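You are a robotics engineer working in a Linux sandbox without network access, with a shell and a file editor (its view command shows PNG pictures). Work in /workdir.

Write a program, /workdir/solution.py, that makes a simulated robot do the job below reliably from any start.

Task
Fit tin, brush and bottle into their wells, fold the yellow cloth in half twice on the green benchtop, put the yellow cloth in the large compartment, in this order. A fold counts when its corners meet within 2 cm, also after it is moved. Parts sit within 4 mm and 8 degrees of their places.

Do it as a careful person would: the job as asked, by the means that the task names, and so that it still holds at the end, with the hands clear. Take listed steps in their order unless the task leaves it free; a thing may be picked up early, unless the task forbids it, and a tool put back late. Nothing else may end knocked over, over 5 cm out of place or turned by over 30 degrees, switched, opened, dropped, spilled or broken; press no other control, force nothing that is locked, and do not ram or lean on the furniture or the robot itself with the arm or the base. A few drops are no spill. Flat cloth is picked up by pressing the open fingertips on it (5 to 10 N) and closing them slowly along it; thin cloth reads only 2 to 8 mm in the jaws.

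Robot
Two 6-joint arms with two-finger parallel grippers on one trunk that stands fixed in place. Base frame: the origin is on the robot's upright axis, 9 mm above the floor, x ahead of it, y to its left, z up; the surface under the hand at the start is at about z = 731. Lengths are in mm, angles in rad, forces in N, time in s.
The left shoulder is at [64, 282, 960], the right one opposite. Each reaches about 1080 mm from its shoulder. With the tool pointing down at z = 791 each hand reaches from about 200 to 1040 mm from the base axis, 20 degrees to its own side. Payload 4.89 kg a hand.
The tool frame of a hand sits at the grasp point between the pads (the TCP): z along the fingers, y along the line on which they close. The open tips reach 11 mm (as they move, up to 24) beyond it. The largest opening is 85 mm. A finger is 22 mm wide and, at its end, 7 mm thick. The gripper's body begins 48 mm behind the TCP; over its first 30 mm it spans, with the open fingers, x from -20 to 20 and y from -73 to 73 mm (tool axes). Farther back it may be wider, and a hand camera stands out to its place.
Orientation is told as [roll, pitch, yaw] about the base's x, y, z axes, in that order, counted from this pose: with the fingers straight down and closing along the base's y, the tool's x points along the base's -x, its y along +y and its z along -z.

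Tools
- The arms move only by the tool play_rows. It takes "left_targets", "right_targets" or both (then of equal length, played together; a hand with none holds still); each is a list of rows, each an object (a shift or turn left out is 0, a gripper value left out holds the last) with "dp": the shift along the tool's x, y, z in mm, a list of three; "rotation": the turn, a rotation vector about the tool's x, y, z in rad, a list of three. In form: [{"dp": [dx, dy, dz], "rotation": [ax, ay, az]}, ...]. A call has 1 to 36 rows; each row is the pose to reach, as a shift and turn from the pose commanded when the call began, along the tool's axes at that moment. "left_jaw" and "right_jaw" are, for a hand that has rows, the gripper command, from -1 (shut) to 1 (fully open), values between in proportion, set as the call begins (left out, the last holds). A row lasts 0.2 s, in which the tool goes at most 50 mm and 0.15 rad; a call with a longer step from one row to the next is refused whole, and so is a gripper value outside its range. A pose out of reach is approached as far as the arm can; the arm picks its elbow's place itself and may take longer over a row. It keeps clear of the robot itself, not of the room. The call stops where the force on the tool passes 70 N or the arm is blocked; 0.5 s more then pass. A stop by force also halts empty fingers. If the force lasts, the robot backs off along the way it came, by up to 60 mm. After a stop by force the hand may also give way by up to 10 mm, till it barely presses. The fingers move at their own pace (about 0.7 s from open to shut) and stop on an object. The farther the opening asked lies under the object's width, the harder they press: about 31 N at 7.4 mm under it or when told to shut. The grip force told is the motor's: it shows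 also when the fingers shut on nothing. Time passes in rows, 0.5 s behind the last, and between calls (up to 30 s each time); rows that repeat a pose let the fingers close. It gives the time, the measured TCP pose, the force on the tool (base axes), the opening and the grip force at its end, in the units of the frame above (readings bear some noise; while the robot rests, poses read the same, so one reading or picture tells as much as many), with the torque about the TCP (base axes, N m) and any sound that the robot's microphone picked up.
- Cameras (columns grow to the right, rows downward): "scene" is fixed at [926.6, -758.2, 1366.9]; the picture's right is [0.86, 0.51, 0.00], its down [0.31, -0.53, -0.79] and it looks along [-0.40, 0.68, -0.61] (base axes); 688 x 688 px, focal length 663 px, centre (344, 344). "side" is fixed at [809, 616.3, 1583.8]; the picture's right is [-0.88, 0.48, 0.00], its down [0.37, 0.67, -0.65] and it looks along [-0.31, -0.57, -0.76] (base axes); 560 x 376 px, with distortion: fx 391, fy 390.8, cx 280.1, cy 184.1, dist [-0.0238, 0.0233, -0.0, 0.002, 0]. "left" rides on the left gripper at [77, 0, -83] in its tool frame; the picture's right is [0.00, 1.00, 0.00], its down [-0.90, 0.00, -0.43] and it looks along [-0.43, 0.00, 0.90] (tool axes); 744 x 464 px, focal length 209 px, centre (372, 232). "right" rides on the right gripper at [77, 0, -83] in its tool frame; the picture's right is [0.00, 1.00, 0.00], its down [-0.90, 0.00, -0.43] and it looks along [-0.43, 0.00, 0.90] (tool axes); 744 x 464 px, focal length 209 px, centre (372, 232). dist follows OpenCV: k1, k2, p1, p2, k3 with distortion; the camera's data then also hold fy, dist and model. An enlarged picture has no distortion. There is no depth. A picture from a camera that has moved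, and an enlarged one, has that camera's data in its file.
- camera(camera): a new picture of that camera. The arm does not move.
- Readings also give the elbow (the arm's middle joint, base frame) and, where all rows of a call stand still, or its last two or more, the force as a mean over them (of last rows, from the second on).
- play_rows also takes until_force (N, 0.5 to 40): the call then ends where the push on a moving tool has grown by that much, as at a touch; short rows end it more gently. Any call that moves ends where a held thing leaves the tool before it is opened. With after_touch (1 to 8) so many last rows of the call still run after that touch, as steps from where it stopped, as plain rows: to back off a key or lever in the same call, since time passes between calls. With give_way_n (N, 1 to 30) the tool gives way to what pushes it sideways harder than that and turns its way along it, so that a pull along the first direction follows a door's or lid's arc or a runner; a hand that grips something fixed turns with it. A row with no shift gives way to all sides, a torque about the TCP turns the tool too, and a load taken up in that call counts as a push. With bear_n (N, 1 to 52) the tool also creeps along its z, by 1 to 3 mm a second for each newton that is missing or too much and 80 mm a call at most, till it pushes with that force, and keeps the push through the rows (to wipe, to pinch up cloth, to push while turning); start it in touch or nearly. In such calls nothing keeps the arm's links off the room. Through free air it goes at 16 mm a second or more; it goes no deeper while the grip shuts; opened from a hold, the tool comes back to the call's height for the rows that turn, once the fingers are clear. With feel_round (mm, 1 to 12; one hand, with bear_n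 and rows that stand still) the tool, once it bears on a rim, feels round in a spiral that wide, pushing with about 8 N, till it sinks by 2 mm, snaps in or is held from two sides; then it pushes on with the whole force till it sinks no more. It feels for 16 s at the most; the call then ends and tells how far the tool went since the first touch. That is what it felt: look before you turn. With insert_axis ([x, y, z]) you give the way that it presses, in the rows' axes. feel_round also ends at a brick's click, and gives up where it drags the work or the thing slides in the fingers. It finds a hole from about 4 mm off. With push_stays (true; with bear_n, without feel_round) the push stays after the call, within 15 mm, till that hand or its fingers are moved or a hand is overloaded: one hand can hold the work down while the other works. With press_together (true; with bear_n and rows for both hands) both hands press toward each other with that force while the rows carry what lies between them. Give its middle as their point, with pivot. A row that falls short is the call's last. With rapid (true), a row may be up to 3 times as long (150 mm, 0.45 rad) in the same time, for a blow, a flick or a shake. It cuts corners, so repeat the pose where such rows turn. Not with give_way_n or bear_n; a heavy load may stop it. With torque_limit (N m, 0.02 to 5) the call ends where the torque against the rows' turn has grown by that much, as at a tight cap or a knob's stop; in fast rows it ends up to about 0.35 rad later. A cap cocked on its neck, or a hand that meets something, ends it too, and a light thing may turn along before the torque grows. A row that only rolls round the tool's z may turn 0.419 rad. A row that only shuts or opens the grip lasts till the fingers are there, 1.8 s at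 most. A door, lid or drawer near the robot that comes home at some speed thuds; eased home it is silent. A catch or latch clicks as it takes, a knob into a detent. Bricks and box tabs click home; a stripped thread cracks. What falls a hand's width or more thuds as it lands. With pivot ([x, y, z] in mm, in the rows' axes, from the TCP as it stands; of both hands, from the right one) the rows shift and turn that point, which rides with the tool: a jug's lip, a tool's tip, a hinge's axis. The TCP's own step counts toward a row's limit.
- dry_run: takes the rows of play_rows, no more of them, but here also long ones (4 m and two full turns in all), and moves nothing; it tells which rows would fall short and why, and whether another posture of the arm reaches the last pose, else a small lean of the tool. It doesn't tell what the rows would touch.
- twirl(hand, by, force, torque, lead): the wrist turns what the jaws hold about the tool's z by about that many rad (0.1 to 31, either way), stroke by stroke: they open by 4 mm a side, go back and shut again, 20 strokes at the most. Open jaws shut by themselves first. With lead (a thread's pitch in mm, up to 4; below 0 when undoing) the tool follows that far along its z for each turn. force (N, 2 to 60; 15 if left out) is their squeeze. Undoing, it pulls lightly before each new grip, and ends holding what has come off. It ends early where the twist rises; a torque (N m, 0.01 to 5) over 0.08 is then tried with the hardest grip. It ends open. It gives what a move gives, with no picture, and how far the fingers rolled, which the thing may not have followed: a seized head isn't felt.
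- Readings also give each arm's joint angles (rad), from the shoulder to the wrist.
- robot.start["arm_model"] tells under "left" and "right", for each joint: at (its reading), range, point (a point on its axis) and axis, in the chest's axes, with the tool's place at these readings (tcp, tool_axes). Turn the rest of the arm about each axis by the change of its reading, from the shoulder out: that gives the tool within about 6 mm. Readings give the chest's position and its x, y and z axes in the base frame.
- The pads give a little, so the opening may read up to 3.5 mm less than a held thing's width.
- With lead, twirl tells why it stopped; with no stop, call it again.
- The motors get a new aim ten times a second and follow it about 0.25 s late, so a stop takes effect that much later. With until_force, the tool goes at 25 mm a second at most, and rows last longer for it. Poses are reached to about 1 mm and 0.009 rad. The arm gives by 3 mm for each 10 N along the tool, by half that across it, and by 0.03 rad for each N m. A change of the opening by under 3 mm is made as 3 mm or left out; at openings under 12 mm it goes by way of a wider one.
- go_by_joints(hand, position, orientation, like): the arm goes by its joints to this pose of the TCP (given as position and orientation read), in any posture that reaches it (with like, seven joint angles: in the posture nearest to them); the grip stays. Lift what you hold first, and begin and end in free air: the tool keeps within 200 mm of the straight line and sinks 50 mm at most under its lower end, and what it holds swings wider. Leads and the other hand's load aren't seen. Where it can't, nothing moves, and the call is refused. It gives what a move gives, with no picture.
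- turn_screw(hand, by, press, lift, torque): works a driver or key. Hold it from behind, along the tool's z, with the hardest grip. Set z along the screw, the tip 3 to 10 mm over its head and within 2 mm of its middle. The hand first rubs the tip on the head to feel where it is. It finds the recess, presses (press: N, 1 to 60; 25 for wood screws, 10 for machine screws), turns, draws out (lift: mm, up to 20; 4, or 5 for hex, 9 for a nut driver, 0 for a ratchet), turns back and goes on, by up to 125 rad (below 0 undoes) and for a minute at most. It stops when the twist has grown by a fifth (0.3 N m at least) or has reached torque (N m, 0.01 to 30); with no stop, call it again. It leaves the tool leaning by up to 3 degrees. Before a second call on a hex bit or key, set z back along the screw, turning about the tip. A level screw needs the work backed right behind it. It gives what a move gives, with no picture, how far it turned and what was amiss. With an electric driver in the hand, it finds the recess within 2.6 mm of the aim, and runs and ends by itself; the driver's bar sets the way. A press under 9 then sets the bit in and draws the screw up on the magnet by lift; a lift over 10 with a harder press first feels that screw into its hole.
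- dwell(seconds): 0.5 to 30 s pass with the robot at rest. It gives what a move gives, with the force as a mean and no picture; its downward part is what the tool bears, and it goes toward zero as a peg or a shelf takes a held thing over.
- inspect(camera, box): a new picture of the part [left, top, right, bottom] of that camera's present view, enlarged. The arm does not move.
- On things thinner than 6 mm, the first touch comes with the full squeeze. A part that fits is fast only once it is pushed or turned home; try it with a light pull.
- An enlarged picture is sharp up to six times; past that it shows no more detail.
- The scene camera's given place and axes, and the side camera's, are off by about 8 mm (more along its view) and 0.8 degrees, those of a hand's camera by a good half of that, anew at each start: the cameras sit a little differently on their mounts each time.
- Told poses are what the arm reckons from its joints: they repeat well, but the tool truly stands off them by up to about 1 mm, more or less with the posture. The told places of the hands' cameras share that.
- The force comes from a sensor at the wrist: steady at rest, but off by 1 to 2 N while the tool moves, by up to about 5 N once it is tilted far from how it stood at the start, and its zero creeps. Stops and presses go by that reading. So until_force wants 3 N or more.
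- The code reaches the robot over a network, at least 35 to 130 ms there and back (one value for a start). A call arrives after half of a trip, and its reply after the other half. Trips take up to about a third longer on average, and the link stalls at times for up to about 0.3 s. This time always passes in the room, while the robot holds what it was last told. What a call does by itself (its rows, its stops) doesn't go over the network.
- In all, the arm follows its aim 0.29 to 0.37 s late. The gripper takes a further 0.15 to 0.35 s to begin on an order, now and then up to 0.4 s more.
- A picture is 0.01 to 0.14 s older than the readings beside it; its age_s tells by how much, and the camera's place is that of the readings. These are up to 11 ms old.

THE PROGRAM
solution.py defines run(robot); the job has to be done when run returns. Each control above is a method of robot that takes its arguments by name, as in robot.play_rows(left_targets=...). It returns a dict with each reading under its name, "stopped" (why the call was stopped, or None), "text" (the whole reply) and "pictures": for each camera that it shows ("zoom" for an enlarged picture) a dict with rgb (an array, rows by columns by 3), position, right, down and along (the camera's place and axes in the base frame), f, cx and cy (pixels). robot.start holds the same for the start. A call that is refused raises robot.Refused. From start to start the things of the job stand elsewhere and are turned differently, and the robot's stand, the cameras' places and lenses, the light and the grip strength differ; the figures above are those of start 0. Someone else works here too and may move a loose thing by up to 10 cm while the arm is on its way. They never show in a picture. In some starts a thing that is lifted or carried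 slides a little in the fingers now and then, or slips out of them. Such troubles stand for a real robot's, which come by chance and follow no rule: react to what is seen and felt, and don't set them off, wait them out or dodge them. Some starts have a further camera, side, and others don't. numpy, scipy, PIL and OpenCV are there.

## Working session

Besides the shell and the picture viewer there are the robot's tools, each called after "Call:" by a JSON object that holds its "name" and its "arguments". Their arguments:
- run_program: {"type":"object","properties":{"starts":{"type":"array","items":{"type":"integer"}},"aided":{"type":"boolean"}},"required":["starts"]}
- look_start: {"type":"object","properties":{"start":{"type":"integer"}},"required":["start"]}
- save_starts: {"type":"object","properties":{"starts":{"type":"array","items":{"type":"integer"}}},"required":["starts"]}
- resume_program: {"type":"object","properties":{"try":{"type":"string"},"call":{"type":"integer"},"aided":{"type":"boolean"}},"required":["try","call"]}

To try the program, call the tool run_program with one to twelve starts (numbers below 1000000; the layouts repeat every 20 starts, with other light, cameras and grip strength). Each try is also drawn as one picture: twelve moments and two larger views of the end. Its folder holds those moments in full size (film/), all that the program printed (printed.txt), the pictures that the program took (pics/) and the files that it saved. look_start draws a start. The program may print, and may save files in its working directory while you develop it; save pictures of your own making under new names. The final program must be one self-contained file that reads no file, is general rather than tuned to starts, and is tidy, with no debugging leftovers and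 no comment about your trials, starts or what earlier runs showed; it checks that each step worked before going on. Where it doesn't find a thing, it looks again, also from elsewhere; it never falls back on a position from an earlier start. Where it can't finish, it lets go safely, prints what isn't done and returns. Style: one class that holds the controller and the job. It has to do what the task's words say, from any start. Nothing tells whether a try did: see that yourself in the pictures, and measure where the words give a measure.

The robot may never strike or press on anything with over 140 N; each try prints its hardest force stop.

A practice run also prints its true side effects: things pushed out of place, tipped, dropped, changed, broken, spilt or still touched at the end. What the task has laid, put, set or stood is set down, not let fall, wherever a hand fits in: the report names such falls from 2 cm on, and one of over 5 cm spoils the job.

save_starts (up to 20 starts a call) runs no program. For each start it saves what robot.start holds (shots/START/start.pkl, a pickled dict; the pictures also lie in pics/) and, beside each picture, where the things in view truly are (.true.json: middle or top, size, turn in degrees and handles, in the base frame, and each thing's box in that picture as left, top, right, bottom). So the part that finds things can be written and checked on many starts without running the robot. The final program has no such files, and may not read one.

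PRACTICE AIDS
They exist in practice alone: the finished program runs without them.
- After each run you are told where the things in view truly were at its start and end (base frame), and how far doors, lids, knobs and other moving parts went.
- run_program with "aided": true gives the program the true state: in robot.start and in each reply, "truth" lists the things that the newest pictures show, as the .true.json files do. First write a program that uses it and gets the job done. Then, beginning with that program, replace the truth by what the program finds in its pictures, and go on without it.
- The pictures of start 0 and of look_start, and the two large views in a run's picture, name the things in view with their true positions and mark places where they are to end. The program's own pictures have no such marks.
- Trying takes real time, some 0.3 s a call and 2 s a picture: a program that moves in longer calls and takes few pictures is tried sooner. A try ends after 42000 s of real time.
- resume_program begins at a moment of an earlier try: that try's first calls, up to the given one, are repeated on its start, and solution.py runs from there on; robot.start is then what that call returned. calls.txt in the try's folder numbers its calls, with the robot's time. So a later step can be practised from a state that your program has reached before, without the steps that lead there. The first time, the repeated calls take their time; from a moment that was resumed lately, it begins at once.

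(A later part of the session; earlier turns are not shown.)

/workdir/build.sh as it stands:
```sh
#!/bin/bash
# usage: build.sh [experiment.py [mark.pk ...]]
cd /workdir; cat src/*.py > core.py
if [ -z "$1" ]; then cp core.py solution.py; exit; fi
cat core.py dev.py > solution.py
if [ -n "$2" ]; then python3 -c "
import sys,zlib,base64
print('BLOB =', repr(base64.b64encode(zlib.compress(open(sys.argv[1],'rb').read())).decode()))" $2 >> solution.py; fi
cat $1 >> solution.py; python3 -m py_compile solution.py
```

```bash
cd /workdir && ls && wc -l src/* && cat src/00_head.py src/60_fold.py
```

```text
__pycache__
a1.py
a10.py
a11.py
a12.py
a2.py
a3.py
a4.py
a5.py
a6.py
a7.py
a8.py
a9.py
b1.py
b2.py
b3.pk
b3.py
b4.py
b5.py
b6.py
b7.py
b8.py
b9.py
build.sh
c1.py
c2.py
c3.py
c4.py
c5.py
core.py
crop.py
d1.py
d2.py
d3.py
dev.py
ed.py
exp
lg.sh
looks.sh
mk.sh
mont.py
names.py
pics
runs
sh.sh
shots
solution.py
src
src_old_047
src_old_053
src_old_060
start0
t1.py
util.py
view
  168 src/00_head.py
  151 src/10_motion.py
  147 src/20_camera.py
  134 src/30_survey.py
  327 src/40_parts.py
  297 src/50_spread.py
  148 src/60_fold.py
   50 src/90_job.py
 1422 total
"""Packs a boot-care box: tin, brush and bottle go into their wells, then the yellow cloth is
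spread, folded in half twice and laid into the large compartment.

Lengths are in mm, angles in rad. A hand's pose is [x, y, z, yaw, lean_x, lean_y]: the fingers
point down, leaning toward the horizontal vector `lean` by its length. A place on the bench is
[x, y, angle].
"""
import cv2
import numpy as np
from scipy import ndimage
from scipy.optimize import least_squares
from scipy.spatial.transform import Rotation

HANDS = ("left", "right")
SIDE = {"left": 1.0, "right": -1.0}
OTHER = {"left": "right", "right": "left"}
OPEN = 85.0
BENCH_AREA = ((700.0, 0.0), (450.0, 900.0))  # middle and half size of the area in which things are looked for

# The box, measured from the middle of its insert: first toward the insert's outer long side,
# then along the insert toward the tin's well.
INSERT_HALF = (40.0, 103.0)
INSERT_HEIGHT, FLOOR_HEIGHT = 28.0, 4.0
BOX_MIDDLE, BOX_HALF = (-103.0, 0.0), (146.0, 106.0)
COMPARTMENT_MIDDLE, COMPARTMENT_HALF = (-143.0, 0.0), 102.0
WELL_DEPTH = 10.0

# half: half length and half width of the outline seen from above, which lies at `outline_z`;
# width: across the jaws; tips: height of the fingertips over the part's foot while it is held.
PARTS = {
    "tin": dict(half=(28.0, 28.0), outline_z=21.5, height=25.0, width=56.0, tips=13.5,
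                well=68.0, well_half=(29.0, 29.0)),
    "brush": dict(half=(40.0, 17.0), outline_z=22.0, height=28.0, width=34.0, tips=13.0,
                  well=-12.0, well_half=(18.0, 41.0)),
    "bottle": dict(half=(10.0, 10.0), outline_z=61.5, height=66.0, width=30.0, tips=18.0,
                   well=-81.0, well_half=(16.0, 16.0)),
}
# The same for parts that have fallen over, with the quarter turns that set them upright.
FALLEN = {
    "tin": dict(outline_z=23.0, height=25.0, width=56.0, tips=6.0, turns=2),
    "brush": dict(outline_z=32.0, height=34.0, width=80.0, tips=6.0, turns=1),
    "bottle": dict(outline_z=22.0, height=30.0, width=30.0, tips=6.0, turns=1),
}
CARRYING_HEIGHT = 18.0

HEAP_HEIGHT = 85.0
CLOTH_SIDE = 305.0
LAYING_LEAN = 0.7
PINCH_GAP, PINCH_DEPTH = 44.0, 32.0
MOST_SHORTFALL = 13.5  # how far a layer may end from the rim near corners that are to meet

FOLDS = (dict(offset=0.0, insets=(14.0, 14.0), yaws=(-np.pi / 2, -np.pi / 2), splays=(0.0, 0.0), stretch=2.0, gap=44, turns=(1.45, 1.2, 1.0)),
         dict(offset=0.0, insets=(13.0, 14.0), yaws=(-np.pi / 2, np.pi / 2), splays=(0.3, 0.05), stretch=1.0, gap=44, turns=(0.3, 0.0)))
HANGING_HEIGHT = 175.0
LAYING_WAY = ((85, 145, 0.0), (40, 105, 0.25), (-45, 30, 0.9), (-62, 15, 1.0))

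# The closed corner's way around the compartment's middle: ahead, aside, height and turn. The cloth
# trails along the near wall and is then swung square.
STOWING_WAY = ((-45, 230, 55, -1.5), (-48, 120, 62, -1.5), (-45, -68, 62, -1.4), (10, -72, 50, -1.0),
               (56, -62, 30, -0.75), (70, -70, 14, -0.75))


def vec(*values):
    return np.array(values, float)


def norm(v):
    return np.linalg.norm(v, axis=-1)


def unit(v):
    return np.asarray(v, float) / np.maximum(norm(v), 1e-9)[..., None]


def heading(angle):
    return vec(np.cos(angle), np.sin(angle))


def bearing(v):
    return np.arctan2(v[1], v[0])


def wrap(angle, period=2 * np.pi):
    return (angle + period / 2) % period - period / 2


def turned(points, angle):
    return np.asarray(points, float) @ np.array([heading(angle), heading(angle + np.pi / 2)])


def placed(points, place):
    return turned(points, place[2]) + place[:2]


def rectangle(half):
    return np.array([(-1, -1), (1, -1), (1, 1), (-1, 1)]) * np.asarray(half, float)


def pose(xy, z, yaw=0.0, lean=(0.0, 0.0)):
    return vec(xy[0], xy[1], z, yaw, lean[0], lean[1])


def at_height(q, z):
    return pose(q, z, q[3], q[4:])


def drawn_back(q, distance):
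    """The pose moved against the direction in which its fingers point."""
    return q - np.append(distance * tool_axes(q)[:, 2], np.zeros(3))


def tool_axes(q):
    turn = Rotation.from_rotvec([q[5], -q[4], 0]) * Rotation.from_rotvec([0, 0, q[3]])
    return turn.as_matrix() @ np.diag([-1.0, 1.0, -1.0])


def tip_length(opening):
    """How far the fingertips reach beyond the grasp point at this opening."""
    return np.interp(opening, [0, 20, 40, 60, 85], [23.8, 24.1, 22.3, 18.8, 10.8])


def contour(points):
    return np.ascontiguousarray(points, np.float32)


def extent(points):
    """The middle, the short side and the long side of the smallest rectangle around the points."""
    corners = np.float64(cv2.boxPoints(cv2.minAreaRect(contour(points))))
    return corners.mean(axis=0), *sorted((corners[1] - corners[0], corners[2] - corners[1]), key=norm)


def area_around(points, margin):
    return (points.max(axis=0) + points.min(axis=0)) / 2, np.ptp(points, axis=0) / 2 + margin


def resampled(polygon, step):
    """Evenly spaced points along a closed polygon, counter-clockwise."""
    if cv2.contourArea(contour(polygon), oriented=True) < 0:
        polygon = polygon[::-1]
    ring = np.vstack([polygon, polygon[:1]])
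    along = np.append(0, np.cumsum(norm(np.diff(ring, axis=0))))
    marks = np.arange(0, along[-1] - step / 2, step)
    return np.column_stack([np.interp(marks, along, coordinate) for coordinate in ring.T])


def depth_inside(polygon, point):
    """Distance of a point from a polygon's rim, negative outside."""
    return cv2.pointPolygonTest(contour(polygon), (float(point[0]), float(point[1])), True)


class BootCareJob:
    """The controller and the job. A step that cannot be finished raises RuntimeError."""

    def __init__(self, robot):
        self.robot = robot
        self.reading = robot.start
        self.asked = dict.fromkeys(HANDS, OPEN)
        self.mount = {hand: np.zeros(6) for hand in HANDS}
        self.bench_z = 740.0
        self.bench = None
        self.box = None
        self.places = {}
        self.seated = []
        self.heap = None
        self.stage = None
        self.let_go_at = [vec(0, 0)]
        self.stowed = False


    # ------------------------------------------------------- folding the cloth

    def fold_paths(self, fold, corners, splay, turn, lean):
        """For each hand the poses that pinch its end of the cloth's midline, lift it, swing it by `turn`
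        against the stage and lay it down."""
        right, left = (corners[0] + corners[1]) / 2, (corners[2] + corners[3]) / 2
        start = vec(*(right + left) / 2, bearing(left - right) - np.pi / 2)
        start[:2] = placed((fold["offset"], 0), start)
        end = vec(*placed((0, -60), self.stage), self.stage[2] + turn)
        stops = [(start, 0, 0), (start, 40, 0)]
        stops += [(place, HANGING_HEIGHT, 0) for place in np.linspace(start, vec(*placed((95, 0), end), end[2]), 7)]
        stops += [(vec(*placed((ahead, 0), end), end[2]), height, laid) for ahead, height, laid in LAYING_WAY]
        paths = {}
        for hand, inset, yaw, inward in zip(HANDS, fold["insets"], fold["yaws"], np.add(fold["splays"], (0, splay))):
            aside = norm(left - right) / 2 - inset
            paths[hand] = [self.reaching(hand, placed((0, SIDE[hand] * (aside + min(height, fold["stretch"]))), place),
                                         height + 11 * inward, place[2] + yaw,
                                         turned((laid * lean, -SIDE[hand] * inward), place[2]), heading(place[2] + np.pi / 2))
                           for place, height, laid in stops]
        return paths

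    def plan_fold(self, fold, corners):
        """Paths along which the two arms get past each other."""
        for lean in LAYING_LEAN * vec(1, 0.6, 0):
            for splay in (0.0, 0.15, 0.3):
                for turn in fold["turns"]:
                    paths = self.fold_paths(fold, corners, splay, turn, lean)
                    approaches = self.approaches({hand: path[0] for hand, path in paths.items()})
                    if self.can_move({hand: approaches[hand] + path + self.way_off(path[-1]) for hand, path in paths.items()}):
                        return paths
        return None

    def fold_over(self, fold, corners):
        """Pinches up a ridge along the cloth's midline, lifts it until both halves hang side by side, and
        lays them down together. Tells whether they were laid."""
        self.withdraw(*HANDS)
        paths = self.plan_fold(fold, corners)
        if paths is None:
            return False
        held = len(self.pinch({hand: path[0] for hand, path in paths.items()}, fold["gap"])) == 2
        for first, last, step in ((1, 2, 8), (2, -len(LAYING_WAY), 20), (-len(LAYING_WAY), None, 15)):
            held = (held and self.move({hand: path[first:last] for hand, path in paths.items()}, step, rest=2)
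                    and all(map(self.has_cloth, HANDS)))
        if held:
            self.release(HANDS)
        else:
            self.give_up_hold()
        return held

    def layer_edges(self, view, outline):
        """Points along the edges of layers that show within the cloth's outline: thin straight lines
        that stand out from its weave."""
        cell = 0.5
        colours, points = self.plan_view(view, *area_around(outline, 5), self.bench_z + 3, cell)
        depth = ndimage.distance_transform_edt(self.region(outline, points)) * cell
        shade, inside = np.log(colours[..., 0] + colours[..., 1]), np.float32(depth > 2)
        smooth = cv2.GaussianBlur(shade * inside, (0, 0), 3) / (cv2.GaussianBlur(inside, (0, 0), 3) + 1e-6)
        offsets, lines = np.dstack(np.mgrid[-20:21, -20:21]) * cell, np.zeros(depth.shape, bool)
        for angle in np.arange(0, np.pi, np.pi / 18):
            across, along = np.moveaxis(turned(offsets, angle), -1, 0)
            bell = np.exp(-(across / 0.8) ** 2 / 2 - (along / 4.0) ** 2 / 2)
            strength = np.hypot(*(cv2.filter2D(inside * (shade - smooth), -1, np.float32(bell * wave(1.6 * across)))
                                  for wave in (np.cos, np.sin)))
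            lines |= strength > 6 * np.median(strength[depth > 4])
        edges = self.blobs(lines & (depth > 4), points, least=8)
        return np.vstack([outline] + [edge for edge in edges if cv2.minEnclosingCircle(edge)[1] > 8])

    def pull(self, pin, way, distance):
        """One fingertip pins the lower layers beside the top one while the closing jaws draw that along."""
        hand, across = self.handier(pin), turned(way, np.pi / 2)
        yaw = self.easy_yaw(hand, pin, bearing(across))
        self.press_on({hand: self.reaching(hand, pin - 35 * way, 4, yaw, -0.02 * way, across)}, 70, force=6)
        steps = int(distance / 6) + 1
        for opening in np.linspace(70, 70 - distance, steps + 1)[1:]:
            self.move({hand: self.where(hand) + pose(way * distance / steps / 2, 0)}, jaws={hand: opening}, rest=2, bear_n=6)
        self.draw_off([hand])

    def judge_fold(self, fold, outline, view):
        """The folded cloth's corners; by how much it is too wide or out of shape; and, near its open
        corners, the point where a layer falls shortest of the rim."""
        corners, stray = self.cloth_corners(outline)
        widths = norm(corners[fold["targets"]] - corners[fold["carried"]])
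        width = max(widths.mean(), *(widths[np.isin(fold["targets"], fold["open_corners"])] - 1))
        edges = self.layer_edges(view, outline)
        depths = np.array([depth_inside(corners, point) for point in edges])
        near = norm(edges[:, None] - corners[fold["open_corners"]]).min(axis=1) < 60
        excess = max(2 * (width - fold["widest"]), 144 - widths.min(), stray - 17, depths.max() - 48)
        return corners, excess, edges[np.argmax(depths * near)]

    def true_up(self, fold, expected, leeway):
        """Checks a fold and draws a short top layer out. Gives the corners if they meet, else None."""
        for pulls_left in (3, 2, 1, 0):
            corners, excess, shortest = self.judge_fold(fold, *self.see_cloth(expected))
            shortfall = depth_inside(corners, shortest)
            if max(excess, shortfall - MOST_SHORTFALL) < leeway:
                return corners
            if not (pulls_left and MOST_SHORTFALL < shortfall < 35 and excess < 12):
                return None
            rim = resampled(corners, 0.5)
            way = unit(rim[norm(rim - shortest).argmin()] - shortest)
            corner = corners[norm(corners - shortest).argmin()]
            along = unit(shortest + shortfall * way - corner)
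            self.pull(corner + 27 * along - 9 * way, way, shortfall)
            expected = corners

    def fold_twice(self, expected, leeway):
        """Spreads the cloth and folds it. Gives the corners of the packet, or None if it came out badly."""
        made, corners = 0, self.spread(expected)
        for _ in range(5):
            if corners is None or made == len(FOLDS):
                return corners
            made += self.fold_over(FOLDS[made], corners)
            corners = self.true_up(FOLDS[made - 1], corners, leeway) if made else self.spread(corners)
        return None

    def draw_in(self, closed, outward):
        """Takes the folded cloth by its closed corner and draws it over the rim into the large compartment.
        Gives the place where it let go."""
        hold, middle = closed - 11 * outward, vec(*placed(COMPARTMENT_MIDDLE, self.box), self.box[2])
        yaw = self.easy_yaw("right", hold, bearing(outward), 2 * np.pi)
        way = [self.tip_pose(placed((ahead, aside), middle), height, yaw + wrap(self.box[2] + turn - yaw))
               for ahead, aside, height, turn in STOWING_WAY]
        aside = turned(hold - middle[:2], -middle[2])[1]
        passed = sum(stop[1] > aside - 20 for stop in STOWING_WAY[:3])
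        if self.pinch({"right": self.tip_pose(hold, self.ground(hold), yaw)}, 46):
            if self.move({"right": [self.tip_pose(hold, 48, yaw)] + way[passed:3]}, step=15):
                self.move({"right": way[3:]}, step=15, until_force=8)
        hold = self.fingertips("right")[:2]
        self.release(["right"])
        return hold

    def stow(self, corners, leeway):
        """Puts the folded cloth into the large compartment. Tells whether it lies there with its corners met."""
        closed, outward = corners[0], unit(corners[0] - corners[2])
        for _ in range(4):
            if self.wall_distance(closed - 11 * outward) < 32:
                break
            hold = self.draw_in(closed, outward)
            self.measure_box()
            outline, view = self.see_cloth(corners + hold - corners[0])
            reach = abs(turned(outline - self.box[:2], -self.box[2]) - COMPARTMENT_MIDDLE).max(axis=1)
            if reach.max() < COMPARTMENT_HALF + 5 and np.sum(reach > COMPARTMENT_HALF - 3) < 10:
                corners, excess, shortest = self.judge_fold(FOLDS[-1], outline, view)
                return max(excess - 7, depth_inside(corners, shortest) - MOST_SHORTFALL - 1.5) < leeway
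            closed = min((outline[i] for i, _ in self.cloth_tips(outline)), key=lambda tip: norm(tip - hold), default=hold)
            outward = unit(closed - outline.mean(axis=0))
        return False
```

```bash
cd /workdir && cat exp/m3.py | tail -80; cat mk.sh; cat exp/z0.py
```

```text
def snap(s, tag, at, half=230, cam='scene'):
    if cam not in s.robot.start['pictures']: cam = 'scene'
    p = s.robot.start['pictures'][cam]
    c = vec(at[0], at[1], s.bench_z + at[2]); d = c - p['position']; z = d @ p['along']
    x, y, r = p['cx'] + p['f'] * (d @ p['right']) / z, p['cy'] + p['f'] * (d @ p['down']) / z, p['f'] * half / z
    H, W = p['rgb'].shape[:2]
    box = [int(np.clip(x - r, 0, W - 40)), int(np.clip(y - r * .7, 0, H - 40)), int(np.clip(x + r, 40, W)), int(np.clip(y + r * .7, 40, H))]
    cv2.imwrite(f'{tag}.png', s.robot.inspect(camera=cam, box=box)['pictures']['zoom']['rgb'][:, :, ::-1])
def tipshot(s, h, tag):
    cv2.imwrite(f'{tag}.png', s.robot.inspect(camera=h, box=[272, 180, 472, 305])['pictures']['zoom']['rgb'][:, :, ::-1])
def up(q, d): return at_height(q, q[2] + d)
def clear_parts(s):
    spots = [placed(p, s.T) for p in ((-300, 570), (-200, 570), (-100, 570), (0, 570), (100, 570), (-300, 470))]
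    for name in PARTS:
        part = PARTS[name]
        for _ in range(3):
            p = tplace(s, name)
            if tovu(s, p)[1] > min(tovu(s, s.stage)[1] + 380, 520): break
            for n in PARTS: s.places[n] = tplace(s, n)
            g = pose(p, s.bench_z + 4 + tip_length(part['width']), s.grasp_yaw('left', name, p))
            s.travel('left', at_height(g, g[2] + 75), part['width'] + 16)
            if norm((tplace(s, name) - p)[:2]) > 3: continue
            s.move({'left': g}, step=15); s.grip({'left': 0})
            spot = next(x for x in spots if min(norm(x - tplace(s, n)[:2]) for n in PARTS) > 85)
            e = pose(spot, g[2] + 5, s.arm_bearing('left', spot))
            s.move({'left': [up(g, 100), up(e, 95), up(e, 15)]}); s.move({'left': e}, step=8); s.grip({'left': 85}, rows=3); s.rise('left', 130)
def begin(s):
    cheat(s); s.heap = own(s)[:, :2]
    for hand in ('right', 'left'): any(s.calibrate(hand) for _ in range(3))
    s.choose_stage(); clear_parts(s); s.mark('parts'); s.heap = np.array(s.true('cloth')['corners'])[:, :2]
def quadof(s, c): return s.cloth_corners(s.see_cloth(c)[0])[0]
_mv = Dev.move
def _move(s, goals, step=40.0, *a, **k):
    r = _mv(s, goals, step, *a, **k)
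    if step == 8 and getattr(s, 'folding', 0) == 2 and len(goals) == 2:
        log('LIFTED', [s.opening(h) for h in HANDS]); [tipshot(s, h, f'tip{s.cycle}{h[0]}') for h in HANDS]
    return r
Dev.move = _move
def trial(s, c, k, share, deep, push, tilt):
    r, l = c[0] + share * (c[1] - c[0]), c[3] + share * (c[2] - c[3]); n = unit(r - l); yaw = bearing(n)
    L = lambda inset, t: s.reaching('left', l + inset * n, 11 * t, yaw, t * n, n)
    G = dict(left=L(deep - push, 0 if push else tilt), right=s.reaching('right', r - 14 * n, 3, yaw + np.pi, -0.3 * n, n))
    s.press_on(G, 44, 6)
    if push:
        d = s.where('left') - G['left']; s.move({'left': [L(deep, 0) + d]}, step=5, bear_n=6, rest=1); tipshot(s, 'left', f't{k}a')
        d = s.where('left') - L(deep, 0); s.move({'left': [L(deep, tilt / 2) + d, L(deep, tilt) + d]}, step=5, bear_n=6, rest=1)
    else: tipshot(s, 'left', f't{k}a')
    tipshot(s, 'left', f't{k}b')
    s.grip(dict.fromkeys(G, 0), rows=7, bear_n=7); w = [s.opening(h) for h in G]; Q = {h: s.where(h) for h in G}
    s.move({h: up(q, 25) for h, q in Q.items()}, step=9, rest=1); tipshot(s, 'left', f't{k}c'); log('TRIAL', k, deep, push, tilt, w, [s.opening(h) for h in G])
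    s.move({h: up(q, 3) for h, q in Q.items()}, step=9); s.grip(dict.fromkeys(G, 0), bear_n=6); s.grip(dict.fromkeys(G, 44), bear_n=6); s.draw_off(HANDS); R(s, 'after')
@guarded
def run(s):
    s.restore(BLOB); s.cycle = 0; s.folding = 0; s.picks = {}; _sv(s); s.choose_stage()
    c = quadof(s, s.corners); s.fold_over(FOLDS[0], c)
    for k, a in enumerate(((0.25, 17, 0, 0.3), (0.75, 17, 20, 0.3), (0.38, 17, 20, 0.15), (0.62, 20, 23, 0.3), (0.5, 15, 18, 0.3))):
        c = quadof(s, c); s.withdraw(*HANDS); trial(s, c, k, *a)
#!/bin/bash
# usage: mk.sh X [mark.pk]
cd /workdir; cat exp/z0.py exp/$1.py > exp/_.py; ./build.sh exp/_.py $2
mkdir -p /tmp/000_start0 && cd /tmp/000_start0 && python3 -c "import runpy;runpy.run_path('/workdir/solution.py');print('import ok')"
import os
RUN = int(os.path.basename(os.getcwd())[:3]); START = int(os.path.basename(os.getcwd()).split('start')[1])
def tovu(s, p): return turned(np.asarray(p)[..., :2] - s.T[:2], -s.T[2])
def own(s): return np.array(s.true('cloth')['own_corners'])
def now(s): return f"[{s.robot.n} {s.reading['time']:.0f}s]"
def fmt(P): return ' '.join('(%d %d %d)' % tuple(np.round(x)) for x in P)
def vuz(s): c = own(s); return np.column_stack([tovu(s, c), c[:, 2] - s.bench_z])
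def R(s, tag):
    if not getattr(s, 'folding', 0): return
    p = vuz(s)[s.order]; base = p[0, :2].copy()
    if s.folding == 1: p[:2, :2] -= base; p[2:, :2] -= p[3, :2].copy(); log('REL', tag, fmt(p), 'base', base.round())
    else: p[:, :2] -= base; log('REL', tag, fmt(p), 'xy %d' % norm(p[:, None, :2] - p[None, :, :2]).max(), '3d %d' % norm(p[:, None] - p[None]).max(), 'base', base.round())
def _sv(s, *a): t = s.true('benchtop'); s.T = vec(*t['top'][:2], np.radians(t['yaw'] + 90))
before('survey', _sv); after('survey', lambda s, r: (log('places', s.places, 'z err %.1f' % (s.bench_z - s.true('benchtop')['top'][2])), s.mark('survey')))
def _fo(s, r, view, image, outline, place, z, spans):
    if spans == (8, 4, 2): log('    fit dz %.1f share %.2f' % (r[1] - z, r[3]))
after('fit_outline', _fo)
trace('locate', 'fit_part', 'take', 'carry', 'lower_into_well', 'sits_in_well', 'stand_up', 'set_aside', 'search', 'nudge')
after('lying_place', lambda s, r, name, *a: r is not None and log('LYING', r, s.tell(name)))
after('calibrate', lambda s, r, h: r or log('CALIBRATION FAILED', h))
def _mb(s, r):
    t = s.true('care box'); log(now(s), 'box', s.box, 'err', (placed(BOX_MIDDLE, s.box) - t['centre'][:2]).round(1))
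after('measure_box', _mb)
def _see(s, r, *a):
    outline = r[0]; cs, stray = s.cloth_corners(outline)
    pickle.dump(dict(outline=outline, own=own(s), z=s.bench_z, view=s.robot.n, stage=s.stage, open=s.true('cloth')['lies_open'], let_go_at=s.let_go_at), open(f'o{s.robot.n:03d}.pk', 'wb'))
    log('SEE', now(s), fmt(vuz(s)), 'open', s.true('cloth')['lies_open'], 'quad', norm(cs - np.roll(cs, -1, 0)).round(), 'stray %.0f' % stray, np.round([-depth_inside(outline, c) for c in cs]) if stray < 50 else '')
after('see_cloth', _see)
def _pp(s, r, hand, point, *a):
    d = norm(own(s)[:, :2] - point); s.picks = dict(getattr(s, 'picks', None) or {}, **{hand: '%s%d:%d' % (hand[0], d.argmin(), d.min())})
after('pinch_pose', _pp)
def _pinch(s, r, G, *a):
    if getattr(s, 'folding', 0): log('WIDTHS', [s.opening(h) for h in G]); R(s, 'pinch')
    else: log('  pinch', [(getattr(s, 'picks', None) or {}).get(h) for h in G], [s.opening(h) for h in G])
after('pinch', _pinch)
after('lay_out', lambda s, r: log('  lay_out', r, np.round(norm(s.let_go_at[0] - s.let_go_at[-1]))))
after('trail', lambda s, r, *a: log('  trail')); after('iron', lambda s, r, *a: log('  iron'))
def _spread(s, *a): s.folding = 0; s.picks = {}
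before('spread', _spread); before('shake_out', lambda s: (_spread(s), log('REOPEN')))
def _flat(s, r, *a):
    s.cycle = getattr(s, 'cycle', -1) + 1
    if r is not None: s.corners = r; s.mark(f'flat{s.cycle}')
after('spread', _flat)
def _bf(s, fold, c):
    s.folding = 1 if fold['turns'][0] > 1 else 2; s.corners = c
    if s.folding == 1: o = own(s)[:, :2]; s.order = [int(norm(o - c[i]).argmin()) for i in (3, 2, 1, 0)]
    else: s.mark(f'once{s.cycle}')
    s.own0 = own(s)
before('fold_over', _bf)
after('fold_over', lambda s, r, *a: R(s, 'fold%d' % s.folding) if r else log('LOST'))
before('fold_paths', lambda s, fold, c, *a: setattr(s, 'plan', np.round(a, 2)))
after('plan_fold', lambda s, r, *a: log('plan', None if r is None else s.plan))
before('release', lambda s, *a: (R(s, 'down'), getattr(s, 'folding', 0) and log('W', [s.opening(h) for h in HANDS])))
after('draw_in', lambda s, r, *a: R(s, 'stowed'))
after('judge_fold', lambda s, r, *a: log('JUDGE excess %.0f short %.0f' % (r[1], depth_inside(r[0], r[2]))))
def _st(s, c, *a): s.corners = c; s.mark(f'twice{s.cycle}')
before('stow', _st); after('stow', lambda s, r, *a: (log('STOW', r, now(s)), s.mark(f'boxed{s.cycle}')))
before('pack_cloth', lambda s: s.mark('parts'))
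def verdict(s):
    for name in PARTS:
        t = s.true(name); log('VERDICT', name, (vec(*t['centre'][:2]) - s.well(name)[:2]).round(1), 'foot %.0f' % (t['foot_top_z'][0] - s.bench_z), 'tilt', t['tilt'])
```

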